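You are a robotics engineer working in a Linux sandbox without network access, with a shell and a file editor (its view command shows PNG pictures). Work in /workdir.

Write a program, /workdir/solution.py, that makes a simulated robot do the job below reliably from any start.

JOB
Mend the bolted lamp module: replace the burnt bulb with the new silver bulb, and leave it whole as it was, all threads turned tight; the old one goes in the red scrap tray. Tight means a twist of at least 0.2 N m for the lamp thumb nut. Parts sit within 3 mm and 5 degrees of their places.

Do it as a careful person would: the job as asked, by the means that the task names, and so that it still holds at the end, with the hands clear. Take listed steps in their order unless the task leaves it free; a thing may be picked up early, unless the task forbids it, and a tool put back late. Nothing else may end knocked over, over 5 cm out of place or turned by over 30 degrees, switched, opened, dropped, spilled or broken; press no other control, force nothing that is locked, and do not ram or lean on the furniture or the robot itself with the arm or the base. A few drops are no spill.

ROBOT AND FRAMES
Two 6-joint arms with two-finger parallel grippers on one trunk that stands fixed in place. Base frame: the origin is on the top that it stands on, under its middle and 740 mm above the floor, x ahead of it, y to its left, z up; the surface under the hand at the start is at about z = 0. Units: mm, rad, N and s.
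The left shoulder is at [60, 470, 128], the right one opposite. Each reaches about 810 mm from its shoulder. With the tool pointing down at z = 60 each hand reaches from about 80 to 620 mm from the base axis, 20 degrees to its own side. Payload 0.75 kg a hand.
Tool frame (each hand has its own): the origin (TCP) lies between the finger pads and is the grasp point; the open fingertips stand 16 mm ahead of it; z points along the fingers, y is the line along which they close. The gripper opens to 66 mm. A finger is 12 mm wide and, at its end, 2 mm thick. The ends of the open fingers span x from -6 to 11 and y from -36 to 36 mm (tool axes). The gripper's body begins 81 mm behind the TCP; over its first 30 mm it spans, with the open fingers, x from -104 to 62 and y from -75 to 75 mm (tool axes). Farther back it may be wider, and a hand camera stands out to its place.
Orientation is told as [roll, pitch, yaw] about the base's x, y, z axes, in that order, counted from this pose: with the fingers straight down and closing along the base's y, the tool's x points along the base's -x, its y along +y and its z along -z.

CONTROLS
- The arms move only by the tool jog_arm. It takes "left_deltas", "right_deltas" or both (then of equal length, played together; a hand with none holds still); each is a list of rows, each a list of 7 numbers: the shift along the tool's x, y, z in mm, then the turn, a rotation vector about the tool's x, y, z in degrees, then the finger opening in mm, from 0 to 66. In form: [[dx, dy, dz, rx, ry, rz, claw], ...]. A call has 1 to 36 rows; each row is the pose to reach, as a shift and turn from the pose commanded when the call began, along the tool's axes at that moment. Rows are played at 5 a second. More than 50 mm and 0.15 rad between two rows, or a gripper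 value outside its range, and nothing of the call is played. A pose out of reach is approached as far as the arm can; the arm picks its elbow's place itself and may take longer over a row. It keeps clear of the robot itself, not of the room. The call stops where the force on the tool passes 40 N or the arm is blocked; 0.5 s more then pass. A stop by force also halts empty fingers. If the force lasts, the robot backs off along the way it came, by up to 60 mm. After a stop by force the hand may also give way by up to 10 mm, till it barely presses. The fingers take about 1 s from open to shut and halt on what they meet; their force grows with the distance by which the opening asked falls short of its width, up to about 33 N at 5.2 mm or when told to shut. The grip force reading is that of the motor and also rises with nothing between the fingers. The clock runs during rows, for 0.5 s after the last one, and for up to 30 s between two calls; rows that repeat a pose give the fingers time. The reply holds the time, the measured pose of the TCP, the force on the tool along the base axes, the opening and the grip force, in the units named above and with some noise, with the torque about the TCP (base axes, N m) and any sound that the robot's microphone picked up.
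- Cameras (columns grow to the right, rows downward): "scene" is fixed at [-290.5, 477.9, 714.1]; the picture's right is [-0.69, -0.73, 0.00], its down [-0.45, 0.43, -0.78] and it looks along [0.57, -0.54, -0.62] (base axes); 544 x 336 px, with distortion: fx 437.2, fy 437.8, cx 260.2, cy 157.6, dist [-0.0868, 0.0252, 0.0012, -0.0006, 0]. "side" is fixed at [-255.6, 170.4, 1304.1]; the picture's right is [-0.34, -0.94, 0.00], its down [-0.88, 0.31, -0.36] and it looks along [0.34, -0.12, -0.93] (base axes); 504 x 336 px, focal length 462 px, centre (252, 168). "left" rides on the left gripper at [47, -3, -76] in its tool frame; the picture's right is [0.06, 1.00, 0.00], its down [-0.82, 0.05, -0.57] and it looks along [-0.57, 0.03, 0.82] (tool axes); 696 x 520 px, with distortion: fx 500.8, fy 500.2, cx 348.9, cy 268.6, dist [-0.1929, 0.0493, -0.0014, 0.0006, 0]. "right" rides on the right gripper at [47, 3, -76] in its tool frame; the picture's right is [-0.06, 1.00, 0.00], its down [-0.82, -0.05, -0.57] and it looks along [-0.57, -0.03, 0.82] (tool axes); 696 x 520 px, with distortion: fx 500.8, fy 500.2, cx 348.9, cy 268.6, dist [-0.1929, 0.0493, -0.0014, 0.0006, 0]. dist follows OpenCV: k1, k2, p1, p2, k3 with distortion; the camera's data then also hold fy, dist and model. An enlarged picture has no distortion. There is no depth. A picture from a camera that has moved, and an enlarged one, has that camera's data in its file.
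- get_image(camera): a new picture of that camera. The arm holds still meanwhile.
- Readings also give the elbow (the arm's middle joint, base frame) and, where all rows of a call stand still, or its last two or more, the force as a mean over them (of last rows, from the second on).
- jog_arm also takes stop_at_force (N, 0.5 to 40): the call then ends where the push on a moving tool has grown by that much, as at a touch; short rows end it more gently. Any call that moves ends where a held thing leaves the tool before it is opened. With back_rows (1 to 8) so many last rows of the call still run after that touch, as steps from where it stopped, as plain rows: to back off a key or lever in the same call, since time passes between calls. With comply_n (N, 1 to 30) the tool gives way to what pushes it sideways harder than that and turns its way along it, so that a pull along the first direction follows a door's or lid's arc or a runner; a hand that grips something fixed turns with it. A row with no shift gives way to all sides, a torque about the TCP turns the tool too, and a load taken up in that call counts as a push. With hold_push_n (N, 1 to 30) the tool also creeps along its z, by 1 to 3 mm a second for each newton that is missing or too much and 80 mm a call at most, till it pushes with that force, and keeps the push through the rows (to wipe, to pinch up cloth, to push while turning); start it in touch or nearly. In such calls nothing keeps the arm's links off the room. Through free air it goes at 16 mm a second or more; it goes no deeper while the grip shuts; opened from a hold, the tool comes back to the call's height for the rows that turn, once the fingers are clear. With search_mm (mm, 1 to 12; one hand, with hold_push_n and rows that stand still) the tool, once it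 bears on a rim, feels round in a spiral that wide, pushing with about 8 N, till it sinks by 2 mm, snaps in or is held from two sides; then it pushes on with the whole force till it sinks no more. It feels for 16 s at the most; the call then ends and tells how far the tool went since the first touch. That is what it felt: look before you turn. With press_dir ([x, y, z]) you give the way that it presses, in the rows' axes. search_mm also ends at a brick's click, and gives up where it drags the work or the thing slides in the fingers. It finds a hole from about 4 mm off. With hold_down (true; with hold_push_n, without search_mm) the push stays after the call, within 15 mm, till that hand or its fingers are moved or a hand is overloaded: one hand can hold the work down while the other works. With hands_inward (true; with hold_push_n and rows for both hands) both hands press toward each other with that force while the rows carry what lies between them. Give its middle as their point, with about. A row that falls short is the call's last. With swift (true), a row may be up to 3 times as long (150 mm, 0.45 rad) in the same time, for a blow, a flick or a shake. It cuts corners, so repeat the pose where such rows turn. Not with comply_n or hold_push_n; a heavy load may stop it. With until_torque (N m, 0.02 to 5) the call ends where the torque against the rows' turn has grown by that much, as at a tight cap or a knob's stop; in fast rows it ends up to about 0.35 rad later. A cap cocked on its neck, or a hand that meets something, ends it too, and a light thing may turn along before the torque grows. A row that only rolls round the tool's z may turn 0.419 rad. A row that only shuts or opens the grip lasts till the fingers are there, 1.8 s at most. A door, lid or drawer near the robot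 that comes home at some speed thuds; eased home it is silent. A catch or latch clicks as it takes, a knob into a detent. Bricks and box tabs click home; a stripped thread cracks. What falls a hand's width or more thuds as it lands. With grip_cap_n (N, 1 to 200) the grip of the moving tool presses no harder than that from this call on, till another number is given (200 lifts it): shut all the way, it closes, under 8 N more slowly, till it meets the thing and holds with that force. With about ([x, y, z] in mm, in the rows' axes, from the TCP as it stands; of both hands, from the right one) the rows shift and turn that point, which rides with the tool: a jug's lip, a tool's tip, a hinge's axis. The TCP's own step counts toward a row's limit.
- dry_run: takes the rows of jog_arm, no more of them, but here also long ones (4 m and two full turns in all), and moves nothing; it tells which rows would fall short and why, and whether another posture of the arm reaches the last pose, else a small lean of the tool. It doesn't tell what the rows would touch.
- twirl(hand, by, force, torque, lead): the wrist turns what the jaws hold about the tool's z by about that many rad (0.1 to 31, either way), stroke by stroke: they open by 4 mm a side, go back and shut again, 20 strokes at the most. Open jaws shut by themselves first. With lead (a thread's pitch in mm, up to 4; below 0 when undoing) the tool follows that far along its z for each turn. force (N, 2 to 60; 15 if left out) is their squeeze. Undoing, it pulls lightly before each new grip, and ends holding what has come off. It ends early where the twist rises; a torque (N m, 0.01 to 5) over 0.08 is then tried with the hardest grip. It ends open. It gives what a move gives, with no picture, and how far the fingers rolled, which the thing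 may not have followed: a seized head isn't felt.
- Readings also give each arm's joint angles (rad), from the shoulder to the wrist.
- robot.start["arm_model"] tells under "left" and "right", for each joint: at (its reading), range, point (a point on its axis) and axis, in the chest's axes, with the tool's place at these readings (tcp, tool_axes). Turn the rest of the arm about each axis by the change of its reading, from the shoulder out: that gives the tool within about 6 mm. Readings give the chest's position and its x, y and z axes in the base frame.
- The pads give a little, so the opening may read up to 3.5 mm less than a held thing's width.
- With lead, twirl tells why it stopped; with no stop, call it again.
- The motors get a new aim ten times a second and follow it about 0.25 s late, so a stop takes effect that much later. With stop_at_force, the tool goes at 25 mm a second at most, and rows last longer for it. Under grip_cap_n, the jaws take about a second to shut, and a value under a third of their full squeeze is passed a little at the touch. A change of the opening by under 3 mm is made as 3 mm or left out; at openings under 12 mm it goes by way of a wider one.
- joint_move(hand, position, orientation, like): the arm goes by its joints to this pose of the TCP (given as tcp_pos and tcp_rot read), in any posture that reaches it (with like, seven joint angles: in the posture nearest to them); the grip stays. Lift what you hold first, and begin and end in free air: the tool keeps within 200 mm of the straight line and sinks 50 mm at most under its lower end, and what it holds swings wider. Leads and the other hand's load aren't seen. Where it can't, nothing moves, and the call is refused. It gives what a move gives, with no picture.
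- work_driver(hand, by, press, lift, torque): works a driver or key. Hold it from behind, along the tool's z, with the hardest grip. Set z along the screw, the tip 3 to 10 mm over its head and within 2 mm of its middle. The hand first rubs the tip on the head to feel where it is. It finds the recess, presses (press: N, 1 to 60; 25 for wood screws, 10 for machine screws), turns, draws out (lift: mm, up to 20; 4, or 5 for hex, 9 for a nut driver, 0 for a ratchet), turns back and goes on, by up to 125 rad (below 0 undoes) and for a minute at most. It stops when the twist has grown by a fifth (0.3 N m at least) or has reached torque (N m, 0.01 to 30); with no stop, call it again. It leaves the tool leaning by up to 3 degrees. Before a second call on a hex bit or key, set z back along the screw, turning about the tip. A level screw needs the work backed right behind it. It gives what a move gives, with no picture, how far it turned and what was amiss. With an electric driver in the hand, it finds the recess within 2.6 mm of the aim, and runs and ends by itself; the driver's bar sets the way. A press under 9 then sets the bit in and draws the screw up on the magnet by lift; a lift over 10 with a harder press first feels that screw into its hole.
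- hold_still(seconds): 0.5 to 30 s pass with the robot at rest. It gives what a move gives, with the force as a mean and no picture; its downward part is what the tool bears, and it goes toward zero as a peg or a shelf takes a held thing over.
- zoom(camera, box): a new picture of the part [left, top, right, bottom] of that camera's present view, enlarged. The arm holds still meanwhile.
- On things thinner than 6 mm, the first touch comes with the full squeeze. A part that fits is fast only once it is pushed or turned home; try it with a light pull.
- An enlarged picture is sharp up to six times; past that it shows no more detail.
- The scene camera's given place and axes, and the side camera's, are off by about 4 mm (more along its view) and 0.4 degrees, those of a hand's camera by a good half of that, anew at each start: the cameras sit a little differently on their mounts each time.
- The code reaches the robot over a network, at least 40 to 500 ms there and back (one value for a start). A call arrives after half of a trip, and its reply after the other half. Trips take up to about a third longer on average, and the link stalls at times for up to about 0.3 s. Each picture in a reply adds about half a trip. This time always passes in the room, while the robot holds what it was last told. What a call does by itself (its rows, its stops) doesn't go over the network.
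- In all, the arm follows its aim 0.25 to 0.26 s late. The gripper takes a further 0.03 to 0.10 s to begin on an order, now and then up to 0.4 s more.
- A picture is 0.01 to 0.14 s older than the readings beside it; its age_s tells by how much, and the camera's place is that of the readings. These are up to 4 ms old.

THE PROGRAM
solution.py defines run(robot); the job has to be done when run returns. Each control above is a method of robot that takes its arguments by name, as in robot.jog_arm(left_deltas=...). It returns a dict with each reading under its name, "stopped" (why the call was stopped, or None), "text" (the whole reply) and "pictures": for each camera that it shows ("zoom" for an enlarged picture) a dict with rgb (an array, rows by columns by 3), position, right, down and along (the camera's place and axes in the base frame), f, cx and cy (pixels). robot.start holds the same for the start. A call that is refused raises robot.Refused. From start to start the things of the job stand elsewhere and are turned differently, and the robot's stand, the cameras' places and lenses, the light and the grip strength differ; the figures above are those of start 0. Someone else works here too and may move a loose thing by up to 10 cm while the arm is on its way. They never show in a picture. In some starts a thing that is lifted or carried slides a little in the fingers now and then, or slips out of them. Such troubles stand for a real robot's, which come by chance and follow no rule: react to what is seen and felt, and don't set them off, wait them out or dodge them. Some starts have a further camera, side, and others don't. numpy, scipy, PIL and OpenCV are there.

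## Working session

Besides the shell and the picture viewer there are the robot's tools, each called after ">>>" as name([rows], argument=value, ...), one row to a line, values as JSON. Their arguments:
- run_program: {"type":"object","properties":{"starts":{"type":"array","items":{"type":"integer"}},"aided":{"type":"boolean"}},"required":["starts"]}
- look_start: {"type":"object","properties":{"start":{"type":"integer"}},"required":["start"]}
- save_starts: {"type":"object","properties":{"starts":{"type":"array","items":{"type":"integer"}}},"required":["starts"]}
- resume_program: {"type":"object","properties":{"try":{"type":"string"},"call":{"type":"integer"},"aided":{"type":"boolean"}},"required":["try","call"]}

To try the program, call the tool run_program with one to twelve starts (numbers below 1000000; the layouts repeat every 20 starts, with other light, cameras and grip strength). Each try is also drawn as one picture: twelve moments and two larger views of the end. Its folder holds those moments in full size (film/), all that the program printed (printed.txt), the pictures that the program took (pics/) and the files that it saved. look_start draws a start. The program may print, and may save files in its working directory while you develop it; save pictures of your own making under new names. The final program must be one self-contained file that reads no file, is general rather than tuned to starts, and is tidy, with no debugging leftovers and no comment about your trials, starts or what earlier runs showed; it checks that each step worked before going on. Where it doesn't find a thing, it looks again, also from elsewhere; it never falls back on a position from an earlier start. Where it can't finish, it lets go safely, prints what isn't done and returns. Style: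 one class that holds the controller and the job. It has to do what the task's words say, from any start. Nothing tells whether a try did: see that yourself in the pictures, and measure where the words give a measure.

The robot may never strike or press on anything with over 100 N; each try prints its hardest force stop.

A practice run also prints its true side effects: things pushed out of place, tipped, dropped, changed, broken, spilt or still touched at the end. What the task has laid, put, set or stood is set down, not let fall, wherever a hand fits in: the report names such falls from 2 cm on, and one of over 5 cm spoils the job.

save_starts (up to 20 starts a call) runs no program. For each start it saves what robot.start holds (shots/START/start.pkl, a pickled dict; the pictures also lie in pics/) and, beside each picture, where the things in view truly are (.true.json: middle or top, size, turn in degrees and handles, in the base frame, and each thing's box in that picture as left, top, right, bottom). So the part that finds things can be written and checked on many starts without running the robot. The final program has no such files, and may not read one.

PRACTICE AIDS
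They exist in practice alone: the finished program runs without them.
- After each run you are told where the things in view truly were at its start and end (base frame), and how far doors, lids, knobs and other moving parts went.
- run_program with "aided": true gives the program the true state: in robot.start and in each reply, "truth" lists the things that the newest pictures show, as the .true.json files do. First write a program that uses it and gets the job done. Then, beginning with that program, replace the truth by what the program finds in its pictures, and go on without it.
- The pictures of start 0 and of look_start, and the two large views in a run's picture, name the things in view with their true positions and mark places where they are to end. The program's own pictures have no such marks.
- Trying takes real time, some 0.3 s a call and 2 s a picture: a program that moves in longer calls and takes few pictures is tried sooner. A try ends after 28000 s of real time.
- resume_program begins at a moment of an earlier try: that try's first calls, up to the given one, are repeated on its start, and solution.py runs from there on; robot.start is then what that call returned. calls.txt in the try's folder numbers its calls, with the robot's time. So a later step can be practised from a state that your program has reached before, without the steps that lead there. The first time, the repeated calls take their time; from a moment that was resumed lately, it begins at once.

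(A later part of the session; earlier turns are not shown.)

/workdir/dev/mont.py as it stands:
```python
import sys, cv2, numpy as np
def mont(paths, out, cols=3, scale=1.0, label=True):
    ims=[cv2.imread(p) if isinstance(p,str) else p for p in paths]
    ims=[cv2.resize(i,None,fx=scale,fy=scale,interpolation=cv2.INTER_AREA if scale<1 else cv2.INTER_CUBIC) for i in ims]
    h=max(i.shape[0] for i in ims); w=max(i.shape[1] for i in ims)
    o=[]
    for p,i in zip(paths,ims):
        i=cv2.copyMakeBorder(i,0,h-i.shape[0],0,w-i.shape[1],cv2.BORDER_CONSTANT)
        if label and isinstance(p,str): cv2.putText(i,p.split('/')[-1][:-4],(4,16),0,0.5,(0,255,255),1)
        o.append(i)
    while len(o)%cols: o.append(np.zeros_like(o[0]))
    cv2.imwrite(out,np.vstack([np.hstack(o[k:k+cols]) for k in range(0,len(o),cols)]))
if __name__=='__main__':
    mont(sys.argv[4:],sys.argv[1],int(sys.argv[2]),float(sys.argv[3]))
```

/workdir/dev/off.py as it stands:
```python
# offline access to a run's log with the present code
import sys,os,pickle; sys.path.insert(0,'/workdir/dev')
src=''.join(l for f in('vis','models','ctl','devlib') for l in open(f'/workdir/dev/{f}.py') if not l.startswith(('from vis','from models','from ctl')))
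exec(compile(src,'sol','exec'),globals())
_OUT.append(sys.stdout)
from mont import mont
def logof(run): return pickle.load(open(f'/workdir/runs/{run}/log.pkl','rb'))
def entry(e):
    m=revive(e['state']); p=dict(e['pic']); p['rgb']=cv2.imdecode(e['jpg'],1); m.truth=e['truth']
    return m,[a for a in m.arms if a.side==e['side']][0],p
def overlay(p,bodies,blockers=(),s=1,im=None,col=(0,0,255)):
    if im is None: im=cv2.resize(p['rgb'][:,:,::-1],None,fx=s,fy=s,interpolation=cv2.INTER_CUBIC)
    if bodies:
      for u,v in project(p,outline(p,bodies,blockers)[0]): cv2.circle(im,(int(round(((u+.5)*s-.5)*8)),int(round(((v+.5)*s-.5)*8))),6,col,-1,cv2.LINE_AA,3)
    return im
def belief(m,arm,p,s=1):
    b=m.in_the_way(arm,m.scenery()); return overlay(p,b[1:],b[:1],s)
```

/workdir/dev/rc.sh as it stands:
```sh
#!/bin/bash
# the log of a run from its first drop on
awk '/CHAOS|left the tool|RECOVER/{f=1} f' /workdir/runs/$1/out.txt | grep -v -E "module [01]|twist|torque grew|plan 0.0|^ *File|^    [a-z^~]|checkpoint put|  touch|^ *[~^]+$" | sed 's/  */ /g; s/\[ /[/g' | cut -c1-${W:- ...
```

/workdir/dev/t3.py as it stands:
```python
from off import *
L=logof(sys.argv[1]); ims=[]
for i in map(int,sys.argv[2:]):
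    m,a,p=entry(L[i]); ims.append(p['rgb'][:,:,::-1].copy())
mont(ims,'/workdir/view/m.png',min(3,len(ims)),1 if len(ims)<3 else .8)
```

```bash
cd /workdir && for s in 4 11; do echo "#### $s"; dev/rc.sh 024_start$s 1 34; done
```

```text
#### 4
 !! CHAOS drop thumb nut [257.43 161.63 97.24]
 !! SETBACK the thumb nut is not where it should be
== checkpoint RECOVER thumb nut call 98 t 209.6
 [15] sightings 1.8s 6.1 [222. 135. 13.] lean 90; 3.7 [216. 156. 2.] lean 92; 3.2 [216. 92. 53.] lean 92; 3.1 [216. 156. 12.] lean 86;
 [16] locate thumb nut True 0.73/148 [0.24 0.09 -0.33 0.17 0.07 0.15] mine [219.4 145.6 12.3] yaw -74 lean 89.8 true [217.0, 135.0, 12.0] 13.0 90
 [16] locate thumb nut True 0.56/153 [-1.23 -5.4 -5.82 -11.29 -2.41 -3.67] mine [216.1 139.8 -2.4] yaw -54 lean 80.4 true [217.0, 135.0, 12.0] 13.0 90
 [16] locate thumb nut True 0.54/132 [1.03 6.13 -2.47 -0.01 1.21 -0.04] mine [205.9 98.4 50.1] yaw 1 lean 91.1 true [217.0, 135.0, 12.0] 13.0 90
 [16] locate thumb nut True 0.55/154 [-2. -4.34 -11.35 -5.82 -1.72 -4.84] mine [215.9 140.6 2.2] yaw -53 lean 80.2 true [217.0, 135.0, 12.0] 13.0 90
 [16] locate thumb nut True 0.44/100 [0.23 4.84 3.35 -2.29 -2.29 -6.43] mine [174.6 70.4 37.9] yaw -164 lean 111.7 true [217.0, 135.0, 12.0] 13.0 90
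 [16] locate thumb nut True 0.64/50 [-1.12 2.28 3.91 -11.36 -0.89 -1.19] mine [167.6 67.7 37.6] yaw 7 lean 59.0 true [217.0, 135.0, 12.0] 13.0 90
 plan 0.2s left
 reach left thumb nut [218.1 160.17 20.54 -46.74 0.6 110.08] pitch 45
 [17] locate thumb nut True 0.76/158 [-0.14 -0.56 -0.92 -0.74 -0.2 -0.25] mine [219.3 145.1 11.2] yaw -82 lean 90.6 true [217.0, 135.0, 12.0] 13.0 90
 [18] locate thumb nut True 0.72/154 [0.13 0.43 0.55 0.36 0.09 0.05] mine [219.5 145.5 11.8] yaw -78 lean 90.2 true [217.0, 135.0, 12.0] 13.0 90
 [19] hold 0.81/129 wide 0.81/129 [-0.15 0.03 0.15 -0.01 -0.03 0.01] mine [218.5 145.8 112.5] yaw -82 lean 90.6 true [216.0, 135.0, 113.0] 13.0 90
 free_place 0.2s [240. 144. 0. -0. -0. -120.]
 [20] hold 0.79/129 wide 0.79/129 [-0.09 0.01 0.14 -0.02 -0.1 0.02] mine [238.4 143.2 108.6] yaw -120 lean 0.2 true [236.0, 132.0, 109.0] -137.0 0
 set_down [240. 144. 0.] lean 0 [231.38 145.32 25.43 -6.97 -44.41 -8.86]
 [21] hold 0.81/129 wide 0.81/129 [-0. -0.02 0. 0.02 -0. -0.02] mine [238.3 143.7 22.8] yaw -120 lean 0.4 true [236.0, 133.0, 23.0] -137.0 0
 [22] locate thumb nut True 0.76/156 [-0.09 -0.06 -0.29 0.18 0.21 -0. ] mine [240.2 144. 10.7] yaw -120 lean 0.3 true [238.0, 133.0, 11.0] -137.0 0
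 reach right thumb nut [154.77 -32.32 92.7 0. -0. 15. ] pitch 0
 [23] locate thumb nut True 0.78/132 [0.15 -0.08 0.14 -0.1 0.06 -0. ] mine [154.9 -32.4 78.8] yaw 1 lean 0.1 true [150.0, -42.0, 79.0] -90.0 0
 [24] locate thumb nut True 0.67/132 [-0.1 -0.05 0.15 0.03 0.29 -0. ] mine [154.9 -32.4 79. ] yaw 1 lean 0.4 true [150.0, -42.0, 79.0] -90.0 0
 [25] hold 0.50/97 wide 0.51/97 [-0.01 -0.13 -0.32 0.05 0.45 0. ] mine [155.1 -33.1 108.7] yaw 1 lean 1.1 true [150.0, -43.0, 109.0] 66.0 1
 free_place 0.2s [168. -132. 0. 0. 0. -75.]
 !! call 190 heard: thud
 !! CHAOS drop thumb nut [172.57 -159.34 96.91]
 !! SETBACK the thumb nut is not where it should be
== checkpoint RECOVER thumb nut call 192 t 394.3
 [26] sightings 2.4s 6.6 [202. -151. 21.] lean 180; 3.8 [219. -213. 7.] lean 75; 2.8 [198. -152. 14.] lean 153; 2.5 [191. -152. 22.] lean 146;
 [27] locate thumb nut True 0.78/178 [0.21 0.47 -0.4 0.05 0.2 0. ] 
 [27] locate thumb nut False 0.19/103 [0. 0. 0. 0. 0. 0.] 
 [27] locate thumb nut True 0.51/161 [1.4 0.01 0.59 8.46 14.95 4.98] 
 [27] locate thumb nut True 0.47/189 [6.59 0.73 -13.24 9.63 13.87 7.11] 
#### 11
 !! CHAOS drop thumb nut [178.84 -3.41 91.26]
 !! SETBACK the thumb nut is not where it should be
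== checkpoint RECOVER thumb nut call 100 t 219.5
 [15] sightings 1.6s 4.2 [179. -6. 65.] lean 63; 4.0 [206. -5. 108.] lean 116; 3.8 [175. -13. 71.] lean 67; 3.3 [237. -4. 46.] lean 116;
 [16] locate thumb nut True 0.46/139 [14.06 -16.08 -3.42 -4.07 10.88 7.34] mine [203. -20.4 64.5] yaw 9 lean 74.6 true [229.0, -7.0, 79.0] 50.0 0
 [16] locate thumb nut True 0.43/124 [-1.79 -12.54 -11.46 -2.53 15.09 3.91] mine [193.7 -18.9 94.6] yaw 9 lean 101.1 true [229.0, -7.0, 79.0] 50.0 0
 [16] locate thumb nut True 0.63/139 [8.84 -7. -24.02 -0.34 11.76 0.21] mine [194.7 -19.5 49.4] yaw 1 lean 79.0 true [229.0, -7.0, 79.0] 50.0 0
 [16] locate thumb nut True 0.52/69 [-4.88 -6.52 -3.99 2.54 -1.99 -5.61] mine [222.4 -10.1 37. ] yaw -10 lean 118.2 true [229.0, -7.0, 79.0] 50.0 0
 [16] locate thumb nut True 0.65/110 [0.77 -21.13 28.98 0.33 17.02 -5.26] mine [196.7 -33. 84.8] yaw 2 lean 100.7 true [229.0, -7.0, 79.0] 50.0 0
 [16] locate thumb nut False 0.00/0 [0. 0. 0. 0. 0. 0.] mine [266.5 -0.5 31.3] yaw 10 lean 49.3 true [229.0, -7.0, 79.0] 50.0 0
 plan 0.1s right
 reach right thumb nut [207.02 -19.2 55.21 -1.41 53.94 1.5 ] pitch 25
 [17] locate thumb nut False 0.20/71 [0. 0. 0. 0. 0. 0.] mine [194.7 -19.5 49.4] yaw 1 lean 79.0 true [229.0, -7.0, 79.0] 50.0 0
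 !! SETBACK the thumb nut is not where it should be
== checkpoint RECOVER thumb nut call 106 t 237.0
 [18] sightings 1.7s 5.4 [224. -4. 68.] lean 0; 3.8 [178. -18. 68.] lean 68; 3.5 [184. -12. 56.] lean 65; 3.4 [207. -70. 64.] lean 115;
 [19] locate thumb nut True 0.71/134 [0.31 -0.05 -1.14 -2.01 0.02 -0.02] mine [224.4 -3.4 77.9] yaw -0 lean 1.9 true [229.0, -7.0, 79.0] 50.0 0
 [19] locate thumb nut False 0.28/158 [0. 0. 0. 0. 0. 0.] mine [188.6 -17.5 71.7] yaw 1 lean 68.4 true [229.0, -7.0, 79.0] 50.0 0
 [19] locate thumb nut False 0.32/138 [0. 0. 0. 0. 0. 0.] mine [193.9 -11.3 60.9] yaw 2 lean 64.5 true [229.0, -7.0, 79.0] 50.0 0
 [19] locate thumb nut True 0.52/109 [5.79 5.04 -35.97 -0.67 22.78 -3.48] mine [201.8 -65.3 27.9] yaw 2 lean 92.4 true [250.0, -92.0, 79.0] -90.0 0
 [19] locate thumb nut True 0.40/156 [1.27 -21.11 6.16 -0.04 17.45 -0.12] mine [205.2 -31.7 98.9] yaw 3 lean 97.4 true [229.0, -7.0, 79.0] 50.0 0
 [19] locate thumb nut False 0.00/0 [0. 0. 0. 0. 0. 0.] mine [261.2 4.2 32.9] yaw -5 lean 34.5 true [229.0, -7.0, 79.0] 50.0 0
 reach right thumb nut [224.42 -3.73 91.89 0. -0. 45. ] pitch 0
 [20] locate thumb nut True 0.71/133 [-0.1 0.51 -0.16 2.31 1.24 -0.01] mine [224.5 -3.3 77.7] yaw -0 lean 0.9 true [229.0, -7.0, 79.0] 50.0 0
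 [21] locate thumb nut True 0.65/132 [-0.17 -0.79 1.03 -1.32 -0.18 0.02] mine [224.3 -3.8 78.8] yaw -0 lean 1.1 true [229.0, -7.0, 79.0] 50.0 0
 !! call 139 stopped: stopped in row 1 (right hand): the force on the tool passed its limit at 49 N (the readings are from after the stop); the commanded pose is now the measured o
 !! SETBACK the thumb nut is not where it should be
== checkpoint RECOVER thumb nut call 140 t 305.5
 [22] sightings 2.0s 5.6 [231. -7. 31.] lean 103; 4.4 [197. -9. 31.] lean 77; 4.2 [198. -16. 26.] lean 77; 4.2 [197. -17. 30.] lean 77;
 [23] locate thumb nut True 0.71/113 [-6.59 -16.18 6.27 -0.19 12.13 -1.04] mine [213.3 -23.7 37.2] yaw 1 lean 90.5 true [250.0, -28.0, 80.0] 21.0 90
 [23] locate thumb nut True 0.69/100 [5.18 -15.5 7.47 -0.33 12.87 -0.43] mine [213. -24. 38.6] yaw 1 lean 89.7 true [250.0, -28.0, 80.0] 21.0 90
 [23] locate thumb nut True 0.70/96 [4.06 -12.99 10.93 -0.17 12.32 0.15] mine [213.2 -28.4 37.3] yaw 1 lean 89.4 true [250.0, -28.0, 80.0] 21.0 90
 [23] locate thumb nut True 0.71/93 [5. -12.88 4.51 -0.18 12.18 0.46] mine [213.2 -29.6 34.6] yaw 1 lean 89.1 true [250.0, -28.0, 80.0] 21.0 90
 [23] locate thumb nut True 0.69/95 [6.3 -14.01 -3.99 -0.21 11.44 0.74] mine [213.4 -28.6 33.7] yaw 2 lean 91.0 true [250.0, -28.0, 80.0] 21.0 90
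```

```bash
cd /workdir && W=150 dev/rc.sh 024_start12 27 200 | grep -v "locate.*False 0.00" | head -42; python3 dev/t3.py 024_start18 22 23 && cp view/m.png view/m1.png && python3 dev/t3.py 024_start11 22 18 && python3 dev/mont.py view/m.png 1 0.8 view/m1.png view/m.png
```

```text
 !! SETBACK the heat shield is not where it should be
== checkpoint RECOVER heat shield call 201 t 415.8
 [33] sightings 37.1s 10.9 [128. 140. 3.] lean 6; 2.1 [151. 120. 36.] lean 57; 1.4 [242. 140. 40.] lean 130; 1.4 [197. 145. 48.] lean 139;
 [34] locate heat shield True 0.79/507 [0.02 0.11 0.55 0.12 0.01 -0.13] mine [126.8 140.5 10.7] yaw 12 lean 5.7 true [116.0, 142.0, 11.0] -79.0 5
 [34] locate heat shield False 0.35/361 [0. 0. 0. 0. 0. 0.] mine [157.5 120.4 39.7] yaw 24 lean 57.3 true [116.0, 142.0, 11.0] -79.0 5
 [34] locate heat shield True 0.56/102 [-5.38 6.88 1.98 -0.8 7.54 -1.2 ] mine [195. 153. 44.] yaw 4 lean 146.7 true [116.0, 142.0, 11.0] -79.0 5
 plan 0.1s left
 reach left heat shield [127.79 139.45 21.19 7.84 1.61 -78.37] pitch 8
 [35] locate heat shield True 0.77/440 [0.06 -0.12 -0.31 0.14 -0.17 0.11] mine [126.9 140.4 10.4] yaw 12 lean 5.9 true [116.0, 142.0, 11.0] -79.0 5
 [36] locate heat shield True 0.69/447 [-0.04 -0.1 -0.14 -0.54 0.41 -0.14] mine [126.9 140.3 10.3] yaw 12 lean 5.5 true [116.0, 142.0, 11.0] -79.0 5
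 [37] hold 0.49/443 wide 0.65/439 [-0.37 0.69 0.17 -4.59 -1.39 -0.48] mine [127.6 139.4 106.8] yaw 12 lean 5.1 true [117.0, 141.0, 107.0] -79.0 6
 free_place 0.5s [108. 144. 0. 0. 0. 0.]
 [38] hold 0.66/436 wide 0.66/436 [0.07 0.02 -0.14 -0.57 0.21 -0.06] mine [108.3 143.1 105.7] yaw 0 lean 0.6 true [98.0, 145.0, 106.0] -91.0 1
 set_down [108. 144. 0.] lean 0 [109. 142.96 18.91 8.92 5.18 -90.18]
 [39] hold 0.68/436 wide 0.68/436 [0.03 0.01 -0.02 -0.11 0.02 -0.04] mine [108.9 144.6 18.7] yaw 0 lean 0.4 true [98.0, 146.0, 19.0] -91.0 0
 [40] locate heat shield True 0.76/407 [0.43 -0.19 -0.64 0.01 -0.13 0.12] mine [108.2 144.3 6.9] yaw 0 lean 0.1 true [98.0, 146.0, 8.0] -91.0 0
 reach left spacer sleeve [209.61 192.4 65. 0. -0. 0. ] pitch 0
 [41] locate spacer sleeve True 0.90/98 [0.49 0.04 -0.89 -0.03 -0.09 -0. ] mine [210.1 192.4 48.1] yaw 1 lean 0.1 true [200.0, 192.0, 49.0] -90.0 0
 [42] locate spacer sleeve True 0.83/99 [-0.43 0.05 0.85 0.04 -0.03 0. ] mine [209.6 192.5 49. ] yaw 1 lean 0.1 true [200.0, 192.0, 49.0] -90.0 0
 [43] hold 0.80/108 wide 0.80/106 [-0.06 0.12 -0.3 -0.22 -0.04 -0. ] mine [210.8 191.3 115.9] yaw 1 lean 0.1 true [201.0, 191.0, 116.0] -90.0 0
 free_place 0.2s [120. 276. 0. 0. 0. -15.]
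 [44] hold 0.79/106 wide 0.79/106 [-0.05 0.01 0.18 -0.02 0.05 -0. ] mine [121.2 276. 114.8] yaw -15 lean 0.2 true [113.0, 277.0, 115.0] -106.0 0
 set_down [120. 276. 0.] lean 0 [120.09 275.98 32.24 -0.22 0.11 -16.08]
 [45] hold 0.78/107 wide 0.78/107 [0.02 -0.01 -0. 0.02 0.05 -0. ] mine [119.6 276.3 28.1] yaw -15 lean 0.1 true [112.0, 278.0, 28.0] -106.0 0
 [46] locate spacer sleeve True 0.78/168 [0.37 -0.31 -0.45 0.11 0.02 0. ] mine [120.2 275.3 15.5] yaw -15 lean 0.1 true [112.0, 277.0, 16.0] -106.0 0
 reach left spacer sleeve [211.2 108.41 65. 0. -0. 0. ] pitch 0
 [47] locate spacer sleeve True 0.89/98 [0.54 0.01 -1.08 -0.15 -0.09 -0. ] mine [211.7 108.5 47.9] yaw 1 lean 0.2 true [200.0, 108.0, 49.0] -90.0 0
 [48] locate spacer sleeve True 0.84/100 [-0.39 0.08 0.82 0.13 0.08 0. ] mine [211.3 108.5 48.7] yaw 1 lean 0.0 true [200.0, 108.0, 49.0] -90.0 0
 [49] hold 0.76/107 wide 0.76/107 [0.15 0.11 -0.38 -0.22 -0.02 -0. ] mine [211.3 108.1 115. ] yaw 1 lean 0.1 true [200.0, 108.0, 116.0] -90.0 0
 free_place 0.2s [216. 12. 0. 0. 0. -30.]
 !! call 245 heard: thud
 !! CHAOS drop spacer sleeve [217.62 36.63 101.94]
 !! SETBACK the spacer sleeve is not where it should be
== checkpoint RECOVER spacer sleeve call 247 t 530.5
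 [50] sightings 1.9s 5.7 [165. 96. 34.] lean 72; 5.7 [164. 126. 44.] lean 108; 5.6 [166. 129. 44.] lean 55; 5.1 [165. 171. 23.] lean 92;
 [51] locate spacer sleeve True 0.54/169 [-2.93 6.27 41.04 -10.11 -0.27 -0.07] mine [161.9 117.7 77. ] yaw -0 lean 82.2 true [166.0, -57.0, 7.0] -53.0
 [51] locate spacer sleeve True 0.54/168 [-2.89 7.53 35.49 -10.07 -0.22 -0.17] mine [161.9 117.7 76.9] yaw -180 lean 97.8 true [166.0, -57.0, 7.0] -53
 [51] locate spacer sleeve True 0.58/169 [-1.65 -7.03 -10.23 -4.67 -0.89 0.97] mine [163.2 135.5 41.8] yaw -0 lean 59.5 true [166.0, -57.0, 7.0] -53.0
 [51] locate spacer sleeve True 0.58/90 [5.92 -3.24 -6.89 1.05 0.03 -0.14] mine [171.4 151.7 15.7] yaw -180 lean 92.8 true [166.0, -57.0, 7.0] -53.0 9
 [51] locate spacer sleeve True 0.62/151 [-2.7 8.42 18.59 -7.76 -0.23 -0.16] mine [162.7 162.6 40.7] yaw 1 lean 84.2 true [166.0, -57.0, 7.0] -53.0 90
 [51] locate spacer sleeve True 0.55/169 [-2.33 -0.61 17.51 2.89 -0.48 0.95] mine [162.6 160.7 42.5] yaw -16 lean 54.1 true [166.0, -57.0, 7.0] -53.0 
 plan 0.4s left
```

View /workdir/view/m.png

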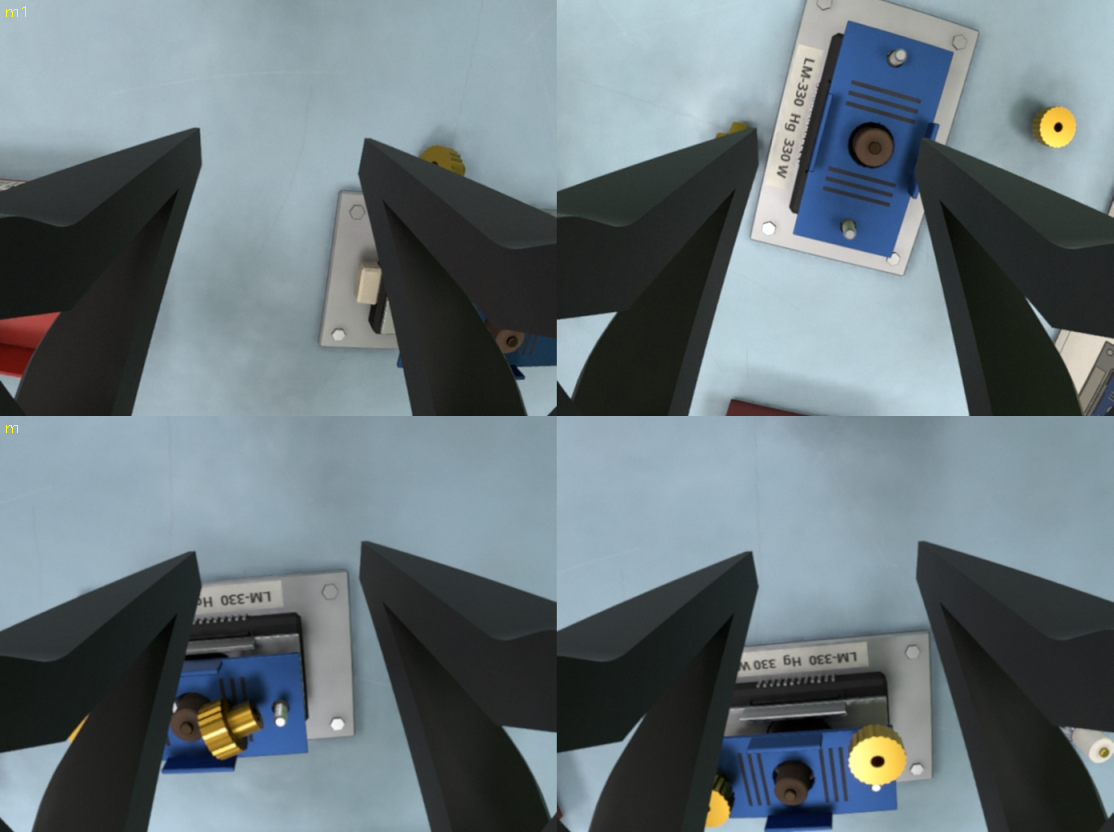

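```bash
cd /workdir; ls; ls dev; wc -l dev/*.py; cat dev/build.sh; cat dev/vis.py
```

```text
__pycache__
dev
pics
runs
shots
solution.py
start0
view
an1.py
an2.py
an3.py
an4.py
an5.py
an6.py
an7.py
ba.pkl
ba.py
ba0.py
base.py
bav.py
build.sh
chaos.py
cov.py
ctl.py
dbg.py
devlib.py
e1.py
e10.py
e11.py
e12.py
e13.py
e14.py
e15.py
e16.py
e17.py
e18.py
e19.py
e2.py
e3.py
e4.py
e5.py
e6.py
e7.py
e8.py
e9.py
grid.py
kin.py
lg.py
models.py
mont.py
off.py
old
part1.txt
pm.py
poses4.pkl
rc.sh
sm.py
t1.py
t2.py
t3.py
t4.py
t5.py
t6.py
t7.py
vis.py
    17 dev/an1.py
    22 dev/an2.py
    27 dev/an3.py
    24 dev/an4.py
    22 dev/an5.py
    65 dev/an6.py
    10 dev/an7.py
    71 dev/ba.py
    43 dev/ba0.py
    63 dev/base.py
    10 dev/bav.py
    18 dev/chaos.py
    23 dev/cov.py
   972 dev/ctl.py
    11 dev/dbg.py
    97 dev/devlib.py
    20 dev/e1.py
    25 dev/e10.py
     8 dev/e11.py
    11 dev/e12.py
    30 dev/e13.py
     9 dev/e14.py
    15 dev/e15.py
     5 dev/e16.py
    13 dev/e17.py
     3 dev/e18.py
     9 dev/e19.py
    20 dev/e2.py
    18 dev/e3.py
    23 dev/e4.py
    14 dev/e5.py
    15 dev/e6.py
    28 dev/e7.py
    55 dev/e8.py
    22 dev/e9.py
    12 dev/grid.py
    26 dev/kin.py
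     8 dev/lg.py
    64 dev/models.py
    14 dev/mont.py
    17 dev/off.py
    35 dev/pm.py
    33 dev/sm.py
    11 dev/t1.py
    26 dev/t2.py
     5 dev/t3.py
    19 dev/t4.py
    12 dev/t5.py
     8 dev/t6.py
    49 dev/t7.py
   388 dev/vis.py
  2565 total
#!/bin/bash
cd /workdir; cat dev/vis.py dev/models.py dev/ctl.py "$@" | grep -v -E '^from (vis|models|ctl) import' > solution.py; python3 -m py_compile solution.py
from functools import lru_cache
from itertools import chain, product
from types import SimpleNamespace

import cv2
import numpy as np
from scipy.spatial import ConvexHull
from scipy.spatial.transform import Rotation

DOWN = np.diag([-1.0, 1.0, -1.0])       # the tool's axes with the fingers straight down


# ---------------------------------------------------------------- poses

def pose(position=(0, 0, 0), turn=None):
    """A 4 x 4 pose from a position and a rotation matrix."""
    out = np.eye(4)
    out[:3, 3] = position
    if turn is not None:
        out[:3, :3] = turn
    return out


def rot(axes, degrees):
    return Rotation.from_euler(axes, degrees, degrees=True).as_matrix()


def nudge(x):
    """The pose made of a shift x[:3] (mm) and a rotation vector x[3:] (degrees)."""
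    return pose(x[:3], Rotation.from_rotvec(x[3:], degrees=True).as_matrix())


def unnudge(T):
    return np.r_[T[:3, 3], Rotation.from_matrix(T[:3, :3]).as_rotvec(degrees=True)]


def inv(T):
    return pose(-T[:3, :3].T @ T[:3, 3], T[:3, :3].T)


def carry(T, points):
    return np.asarray(points, float) @ T[:3, :3].T + T[:3, 3]


def difference(a, b):
    """Shift and turn, in base axes, that lead from pose a to pose b."""
    return np.r_[b[:3, 3] - a[:3, 3], Rotation.from_matrix(b[:3, :3] @ a[:3, :3].T).as_rotvec(degrees=True)]


def shifted(T, x):
    """Pose T moved by a shift, and perhaps a turn about its own origin, in base axes."""
    turn = Rotation.from_rotvec(x[3:], degrees=True).as_matrix() if len(x) == 6 else np.eye(3)
    return pose(T[:3, 3] + x[:3], turn @ T[:3, :3])


def raised(T, height):
    return shifted(T, (0, 0, height))


def spun(T, degrees):
    """Pose T turned about its own z."""
    return T @ pose(turn=rot('z', degrees))


def upright(position, yaw=0.0, pitch=0.0):
    """The pose of a tool that points down."""
    return pose(position, rot('yz', (pitch, yaw)) @ DOWN)


def yaw_of(tool):
    return np.degrees(np.arctan2(-tool[0, 1], tool[1, 1]))


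def lean_of(T):
    return np.degrees(np.arccos(np.clip(T[2, 2], -1, 1)))


def stands(T):
    return lean_of(T) < 8


def levelled(T, height=None):
    """Pose T without its lean, and perhaps at another height."""
    return pose((T[0, 3], T[1, 3], T[2, 3] if height is None else height), rot('z', yaw_of(T)))


def stance(tool):
    """A tool's pose as its position, its tilt from straight down (about x and y) and its yaw before that tilt."""
    axis = np.array([tool[1, 2], -tool[0, 2], 0])
    tilt = axis * (180 - lean_of(tool)) / max(np.linalg.norm(axis), 1e-9)
    return np.r_[tool[:3, 3], tilt[:2], yaw_of(shifted(tool, np.r_[0, 0, 0, -tilt]))]


def from_stance(x):
    return shifted(upright(x[:3], x[5]), (0, 0, 0, x[3], x[4], 0))


# ---------------------------------------------------------------- shapes
# A shape holds sampled edges (point, tangent), lathed walls whose outline depends on the view
# (x, y, z, radius, slope), and convex solids (rows of outward normal and offset) that hide edges.

def shape(edges=(), walls=(), solids=()):
    return dict(edges=np.reshape(edges, (-1, 6)), walls=np.reshape(walls, (-1, 5)), solids=list(solids))


def join(*parts):
    return shape(np.vstack([p['edges'] for p in parts]), np.vstack([p['walls'] for p in parts]),
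                 [s for p in parts for s in p['solids']])


def lines(corners, step=2.0, closed=True):
    corners = np.array(corners, float)
    ends = np.roll(corners, -1, axis=0)
    edges = []
    for a, b in list(zip(corners, ends))[:None if closed else -1]:
        length = np.linalg.norm(b - a)
        count = max(1, round(length / step))
        edges += [np.r_[a + (b - a) * (k + 0.5) / count, (b - a) / length] for k in range(count)]
    return shape(edges)


def rectangle(xs, ys, z, step=2.0):
    return lines([(xs[0], ys[0], z), (xs[1], ys[0], z), (xs[1], ys[1], z), (xs[0], ys[1], z)], step)


def ring(radius, z, at=(0, 0), step=1.5):
    a = np.linspace(0, 2 * np.pi, max(8, round(2 * np.pi * radius / step)), endpoint=False)
    c, s, zero = np.cos(a), np.sin(a), 0 * a
    return shape(np.c_[at[0] + radius * c, at[1] + radius * s, z + zero, -s, c, zero])


def hull(points):
    return shape(solids=[np.unique(ConvexHull(points).equations.round(5), axis=0)])


def slab(xs, ys, zs):
    return hull([(x, y, z) for x in xs for y in ys for z in zs])


def block(corners, step=2.0):
    """The convex body with these corners, and its edges."""
    corners = np.array(corners, float)
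    body = hull(corners)
    on = np.abs(corners @ body['solids'][0][:, :3].T + body['solids'][0][:, 3]) < 1e-3
    pairs = np.argwhere(np.triu(on.astype(int) @ on.T >= 2, 1))
    return join(body, *[lines(corners[pair], step, False) for pair in pairs])


def box(xs, ys, zs, step=2.0, bevel=0.0):
    corners = np.array([(x, y, z) for x in xs for y in ys for z in zs], float)
    inward = np.sign(corners.mean(0) - corners) * bevel
    return block(np.vstack([corners + inward * (1 - axis) for axis in np.eye(3)]) if bevel else corners, step)


def lathe(profile, at=(0, 0), step=1.5):
    """A convex turned body from (radius, z) pairs that rise in z."""
    walls = []
    for (r0, z0), (r1, z1) in zip(profile, profile[1:]):
        count = max(1, round(np.hypot(r1 - r0, z1 - z0) / step))
        walls += [(*at, z0 + (z1 - z0) * t, r0 + (r1 - r0) * t, (r1 - r0) / (z1 - z0))
                  for t in (np.arange(count) + 0.5) / count]
    angles = np.linspace(0, 2 * np.pi, 16, endpoint=False)
    corners = [(at[0] + r * np.cos(a), at[1] + r * np.sin(a), z) for r, z in profile for a in angles]
    return join(shape(walls=walls), hull(corners))


def drum(radius, zs, at=(0, 0), step=1.5):
    return join(lathe([(radius, zs[0]), (radius, zs[1])], at, step), *[ring(radius, z, at, step) for z in zs])


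def lowest(body, T):
    return carry(T, body['edges'][:, :3])[:, 2].min()


# ---------------------------------------------------------------- pictures

NO_MATCH = SimpleNamespace(move=np.eye(4), score=0.0, count=0)


def project(picture, points):
    """Pixels of points given in the camera's frame."""
    depth = np.maximum(points[..., 2], 1.0)
    a, b = points[..., 0] / depth, points[..., 1] / depth
    if 'dist' in picture:
        k1, k2, p1, p2, k3 = picture['dist']
        rr = np.minimum(a * a + b * b, 1.5)
        gain = 1 + rr * (k1 + rr * (k2 + rr * k3))
        a, b = (a * gain + 2 * p1 * a * b + p2 * (rr + 2 * a * a),
                b * gain + p1 * (rr + 2 * b * b) + 2 * p2 * a * b)
    return np.stack([picture['f'] * a + picture['cx'], picture.get('fy', picture['f']) * b + picture['cy']], -1)


def camera_pose(picture):
    axes = np.array([picture['right'], picture['down'], picture['along']], float).T
    return pose(picture['position'], Rotation.from_matrix(axes).as_matrix())


def hidden(points, bodies, margin=0.0):
    """Which points (camera frame) lie behind the solids of the bodies: (shape, pose in the camera's frame)."""
    out = np.zeros(len(points), bool)
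    for body, T in bodies:
        back = inv(T)
        eye, ends = back[:3, 3], carry(back, points)
        for planes in body['solids']:
            start = planes[:, :3] @ eye + planes[:, 3] - margin
            rise = (ends - eye) @ planes[:, :3].T
            t = -start / np.where(np.abs(rise) < 1e-9, 1e-9, rise)
            enter = np.where(rise < 0, t, 0).max(1)
            leave = np.where(rise > -1e-9, t, 1).min(1)
            out |= np.maximum(enter, 0) < np.minimum(leave, 1)
    return out


def distance(points, bodies):
    """About how far each point is from the nearest solid of the bodies."""
    return np.min([(carry(inv(T), points) @ planes[:, :3].T + planes[:, 3]).max(1)
                   for body, T in bodies for planes in body['solids']], axis=0)


def outline(picture, bodies, blockers=()):
    """Points and tangents (camera frame) of the bodies' edges that the camera sees."""
    points, tangents = [], []
    for body, T in bodies:
        edges = [body['edges']]
        x, y, z, radius, slope = body['walls'].T
        eye = inv(T)[:3, 3]
        cosine = (radius + slope * (eye[2] - z)) / np.maximum(np.hypot(eye[0] - x, eye[1] - y), 1e-6)
        for side in (-1, 1):
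            a = np.arctan2(eye[1] - y, eye[0] - x) + side * np.arccos(np.clip(cosine, -1, 1))
            c, s = np.cos(a), np.sin(a)
            edges.append(np.c_[x + radius * c, y + radius * s, z, slope * c, slope * s, 1 + 0 * a][np.abs(cosine) < 0.9])
        edges = np.vstack(edges)
        points.append(carry(T, edges[:, :3]))
        tangents.append(edges[:, 3:] @ T[:3, :3].T)
    points, tangents = np.vstack(points), np.vstack(tangents)
    pixels = project(picture, points)
    length = np.linalg.norm(project(picture, points + tangents) - pixels, axis=1)
    rows, columns = picture['rgb'].shape[:2]
    keep = ((points[:, 2] > 20) & (pixels > 4).all(1) & (pixels < (columns - 5, rows - 5)).all(1)
            & (length * points[:, 2] > 0.25 * picture['f']))
    points, tangents = points[keep], tangents[keep]
    keep = ~hidden(points, bodies, -0.08) & ~hidden(points, blockers, 1.0)
    return points[keep], tangents[keep]


def edge_normals(picture, points, tangents):
    pixels = project(picture, points)
    along = project(picture, points + 0.1 * tangents) - pixels
    along /= np.maximum(np.linalg.norm(along, axis=-1, keepdims=True), 1e-9)
    return pixels, np.stack([-along[..., 1], along[..., 0]], -1)


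def toned(picture):
    """The picture with its darks opened up, and the level of its grain."""
    if 'toned' not in picture:
        tone = cv2.GaussianBlur(np.float32(picture['rgb'] / 255.0) ** 0.75 * 255, (0, 0), 0.6)
        picture['toned'] = tone
        picture['grain'] = float(np.median(np.linalg.norm(np.diff(cv2.blur(tone, (1, 5)), axis=1), axis=2)))
    return picture['toned'], picture['grain']


def edge_candidates(picture, pixels, normals, reach):
    """Offsets along the normals at which the colour changes fastest, and how clear each is (0 to 1)."""
    tone, grain = toned(picture)
    offsets = np.arange(-reach - 1, reach + 1.01, 0.5)
    along = np.c_[normals[:, 1], -normals[:, 0]]
    profile = 0
    for shift in (-2, -1, 0, 1, 2):
        grid = np.float32((pixels + shift * along)[:, None] + offsets[None, :, None] * normals[:, None])
        profile = profile + cv2.remap(tone, grid, None, cv2.INTER_LINEAR, borderMode=cv2.BORDER_REPLICATE) / 5
    slope = np.linalg.norm(profile[:, 2:] - profile[:, :-2], axis=2)
    left, mid, right = slope[:, :-2], slope[:, 1:-1], slope[:, 2:]
    place = offsets[2:-2] + 0.25 * np.clip((left - right) / np.minimum(left - 2 * mid + right, -1e-6), -1, 1)
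    excess = np.maximum(mid - 2.0 * grain, 0) * ((mid >= left) & (mid > right))
    clear = excess / (excess + 3.0 + 2.0 * grain)
    best = np.argsort(-clear, axis=1)[:, :6]
    return np.take_along_axis(place, best, 1), np.take_along_axis(clear, best, 1)


def fit(picture, bodies, frame, spread, blockers=(), start=None, reach=(8, 4, 2.5)):
    """Move the bodies, given in a frame that is given in the camera's, until their edges lie on the picture's.

    spread is how far (mm and degrees, in that frame) they may plausibly be off. Returns the move, the share
    of the edges that were found (score), their number (count) and what they tell about the move (information).
    """
    spread = np.maximum(np.asarray(spread, float), 1e-3)
    move = np.eye(4) if start is None else start
    for width in reach:
        T = frame @ move
        points, tangents = outline(picture, [(b, T @ B) for b, B in bodies], blockers)
        if len(points) < 12:
            return NO_MATCH
        pixels, normals = edge_normals(picture, points, tangents)
        place, clear = edge_candidates(picture, pixels, normals, width + 1)
        local = carry(inv(T), points)
        base = project(picture, points)
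        slopes = np.stack([((project(picture, carry(T @ nudge(0.01 * e), local)) - base) * normals).sum(1) * 100
                           for e in np.eye(6)], 1)
        step, offset = np.zeros(6), unnudge(move)
        for blur in np.geomspace(width / 2, max(width / 5, 0.55), 8):
            miss = place - (slopes @ step)[:, None]
            near = clear ** 2 * np.exp(-0.5 * (miss / blur) ** 2)
            weight = near / (near.sum(1, keepdims=True) + 0.08) / (3 * blur ** 2)
            information = slopes.T @ (slopes * weight.sum(1)[:, None])
            step = np.linalg.solve(information + np.diag(spread ** -2),
                                   slopes.T @ (weight * place).sum(1) - offset / spread ** 2)
        move = move @ nudge(step)
    miss = place - (slopes @ step)[:, None]
    score = float((clear * np.exp(-0.5 * (miss / 0.9) ** 2)).max(1).mean())
    return SimpleNamespace(move=move, score=score, count=len(points), information=information)


def merit_of(match):
    """How much a match speaks for the body being there."""
    return (match.score - 0.3) * np.sqrt(match.count)


def edge_maps(picture, slack):
    """For eight directions: how clear an edge of that direction is within slack pixels."""
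    key = ('maps', slack)
    if key not in picture:
        tone, grain = toned(picture)
        tone = cv2.GaussianBlur(tone, (0, 0), 0.8)
        gx, gy = (cv2.Sobel(tone, -1, 1 - k, k, scale=0.125) for k in (0, 1))
        xx, xy, yy = (gx * gx).sum(2), (gx * gy).sum(2), (gy * gy).sum(2)
        excess = np.maximum(np.sqrt(np.hypot(xx - yy, 2 * xy)) - 1.5 * grain, 0)
        clear, angle = excess / (excess + 3.0 + 1.5 * grain), np.arctan2(2 * xy, xx - yy)
        disc = cv2.getStructuringElement(cv2.MORPH_ELLIPSE, (2 * slack + 1,) * 2)
        maps = [cv2.dilate(clear * np.maximum(np.cos(angle - k * np.pi / 4), 0) ** 3, disc) for k in range(8)]
        picture[key] = np.pad(np.stack([cv2.GaussianBlur(m, (0, 0), slack / 2) for m in maps]), ((0, 0), (1, 1), (1, 1)))
    return picture[key]


def direction(normals):
    """Which of the eight edge maps goes with each normal."""
    return np.rint(np.arctan2(normals[..., 1], normals[..., 0]) * 8 / np.pi).astype(int) % 8


def lattice(spans, steps):
    """All moves on a grid: per axis (shift, then turn) a half span and a step."""
    axes = [np.arange(-(s // d), s // d + 1) * d if s else [0.0] for s, d in zip(spans, steps)]
    return np.stack(np.meshgrid(*axes, indexing='ij'), -1).reshape(-1, 6)


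def search(picture, bodies, frame, moves, spread, blockers=(), slack=3, tries=5):
    """Like fit, but begun from the most promising of many moves (rows as for nudge)."""
    points, tangents = outline(picture, [(b, frame @ B) for b, B in bodies], blockers)
    if len(points) < 12:
        return NO_MATCH
    pick = np.linspace(0, len(points) - 1, min(len(points), 160)).astype(int)
    local, heading = carry(inv(frame), points[pick]), tangents[pick] @ frame[:3, :3]
    maps = edge_maps(picture, slack)
    scores, middles = [], []
    for chunk in np.array_split(moves, len(moves) // 2000 + 1):
        turns = np.float32(frame[:3, :3] @ Rotation.from_rotvec(chunk[:, 3:], degrees=True).as_matrix()).transpose(0, 2, 1)
        pixels, normals = edge_normals(picture, np.float32(local) @ turns + np.float32(carry(frame, chunk[:, :3]))[:, None],
                                       np.float32(heading) @ turns)
        cell = np.clip(np.rint(pixels) + 1, 0, (maps.shape[2] - 1, maps.shape[1] - 1)).astype(int)
        scores.append(maps[direction(normals), cell[..., 1], cell[..., 0]].mean(1))
        middles.append(pixels[:, ::20])
    scores, middles = np.concatenate(scores), np.concatenate(middles)
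    results = []
    for _ in range(tries):
        best = np.argmax(scores)
        if scores[best] <= 0:
            break
        results.append(fit(picture, bodies, frame, spread, blockers, nudge(moves[best]), (2 * slack + 2, 5, 3, 2.5)))
        scores[np.linalg.norm(middles - middles[best], axis=2).mean(1) < 1.5 * slack] = 0
    return max(results, key=lambda r: r.score * min(r.count, len(points)), default=NO_MATCH)


def scan(picture, body, frames, span, slack=4):
    """For each of many poses of a body (camera frame): (how well it matches when slid by up to span mm, slid so)."""
    maps, found = edge_maps(picture, slack), []
    for T in frames:
        points, tangents = outline(picture, [(body, T)])
        if len(points) < 24:
            continue
        pick = np.linspace(0, len(points) - 1, 64).astype(int)
        pixels, normals = edge_normals(picture, points[pick], tangents[pick])
        middle = points.mean(0)
        scale = np.linalg.norm(np.diff(project(picture, middle + [(0, 0, 0), (0, 1, 0)]), axis=0))
        slides = np.arange(-span * scale, span * scale, slack - 1)
        rows, columns = (np.clip(np.rint(pixels[:, 1 - k, None] + slides) + 1, 0, maps.shape[k + 1] - 1).astype(int) for k in (0, 1))
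        scores = maps[direction(normals)[:, None, None], rows[:, :, None], columns[:, None, :]].mean(0)
        row, column = np.unravel_index(np.argmax(scores), scores.shape)
        found.append(((scores.max() - scores.mean()) * len(points) ** 0.25, shifted(T, (slides[column] / scale, slides[row] / scale, 0))))
    return sorted(found, key=lambda pair: -pair[0])
```

```bash
cd /workdir; cat dev/models.py
```

```text
from vis import *

# ---------------------------------------------------------------- the things, in mm
# The module's frame lies on the table under its middle, y through the studs. A part's lies under its foot.

STUDS = (-42.0, 42.0)
STUD_TOP = 80.5
STUD_LEDGES = (STUD_TOP, 69.0)          # a stud's tip, and the shoulder under its thread


def plate(hole, tab, height):
    """The clamp or the shield: a plate with a middle hole, two stud holes and two tabs to hold it by."""
    return join(box((-26, 26), (-53, 53), (0, 2.7)), ring(hole, 2.7), *[ring(4.05, 2.7, (0, y)) for y in STUDS],
                *[box((x - 1, x + 1), (-tab, tab), (2.7, height)) for x in (-25, 25)])


BASE = join(
    box((-55, 55), (-85, 85), (0, 5.9), 3, 1.5),
    *[ring(4.2, 8.1, (x, y), 3) for x in (-43, 43) for y in (-73, 73)],
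    lines([(-53.5, 45, 6), (-35.9, 45, 6), (-35.9, -45, 6), (-53.5, -45, 6)], 3, False),
    box((-33, 33), (-55, 55), (5.7, 24), 3, 3), slab((-34.5, 34.5), (-26, 26), (6, 21)),
    box((-11.8, 11.8), (-68, -54), (8, 21.9), 3, 1.2), ring(21, 24),
    *[slab(*spans, (24, 30)) for side in ((-28, -25.5), (25.5, 28)) for spans in ((side, (-28, 28)), ((-28, 28), side))],
    *[join(drum(7.8, (24, 28.7), (0, y), 4), lathe([(3, 28.7), (3, 79.5), (2, STUD_TOP)], (0, y), 1),
           ring(2, STUD_TOP, (0, y), 0.8)) for y in STUDS])
SHIELD = join(plate(11.15, 17.8, 15),
              *[rectangle((-17.1, 17.1), (y - 1.05, y + 1.05), 2.7, 3) for y in (-26, -21, -16, 16, 21, 26)])
CLAMP = plate(21.6, 30, 17)
NUT = join(drum(12.7, (11.1, 22)), drum(6.9, (0, 11.1)), *[ring(3.15, z, step=0.5) for z in (0, 22)])
SLEEVE = join(drum(7.5, (0, 32), step=1), *[ring(3.7, z, step=0.7) for z in (0, 32)])
BULB = join(box((-25, 25), (-25, 25), (0, 5.5)), ring(20, 5.5, step=3),
            lathe([(20, 5.5), (19.5, 12.7), (17.4, 19.9), (14.2, 27.2), (7.9, 34.4)]),
            drum(8.5, (34.4, 55)), drum(2.9, (55, 58)))
TRAY = join(*[rectangle((-half, half), (-half, half), z, 4) for half, z in ((64.1, 0), (61.5, 4), (64.6, 35), (62, 35))],
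            *[slab(*spans, (0, 35)) for side in ((-64, -62), (62, 64)) for spans in ((side, (-64, 64)), ((-64, 64), side))],
            slab((-64, 64), (-64, 64), (0, 4)))
POST = join(lathe([(25, 0), (25, 900)]), lathe([(45, 0), (45, 60)]))
ARM_BASE = lathe([(105, 0), (105, 170)])


@lru_cache(None)
def fingers(gap):
    """Both fingers in the tool's frame: their outline near the tips, and their bulk."""
    parts = []
    for side in (-1, 1):
        def at(*points):
            return [(x, side * (y + gap / 2), z) for x, y, z in points]
        bump = [(16 + 11.5 * np.cos(a), y, -50 + 11.5 * np.sin(a)) for a in np.arange(12) * np.pi / 6 for y in (5.5, 27)]
        parts += [lines(at((8.6, -0.07, 16), (-1.4, -0.14, 16)), 1.0, False),
                  lines(at((-1.4, -0.14, 16), (-23.4, 6.04, -44)), 2.5, False),
                  lines(at((8.6, 1.29, 16), (17.15, 22.08, -29)), 2.5, False),
                  hull(at((8.4, 0.1, 15.8), (-1.2, 0.1, 15.8), (8.4, 1.1, 15.8), (-1.2, 1.1, 15.8), (16.9, 4.9, -29),
                          (16.9, 21.8, -29), (-29, 8, -60), (-29, 36, -60), (20, 8, -60), (20, 34, -60))),
                  hull(at(*bump, (20, 5.5, -75), (20, 45, -75), (0, 45, -60)))]
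    return join(*parts)


@lru_cache(None)
def hand_points(gap):
    """Points on the outside of the fingers, the camera, the gripper's body and the wrist, in the tool's frame."""
    finger = [(x, gap / 2 + 1.5 + 0.46 * up, 16 - up) for up in range(0, 67, 6) for x in (-1.5 - 0.37 * up, 8.5 + 0.25 * up)]
    body = [(55, 10, -75), (62, 10, -85), (-60, 22, -100), (-104, 22, -102), (-115, 22, -125),
            *[(x, y, -100) for x in (-25, 25) for y in (40, 75)], *[(x, 32, z) for x in (-32, 32) for z in (-190, -240)]]
    return np.array([(x, side * y, z) for side in (-1, 1) for x, y, z in finger + body])
```

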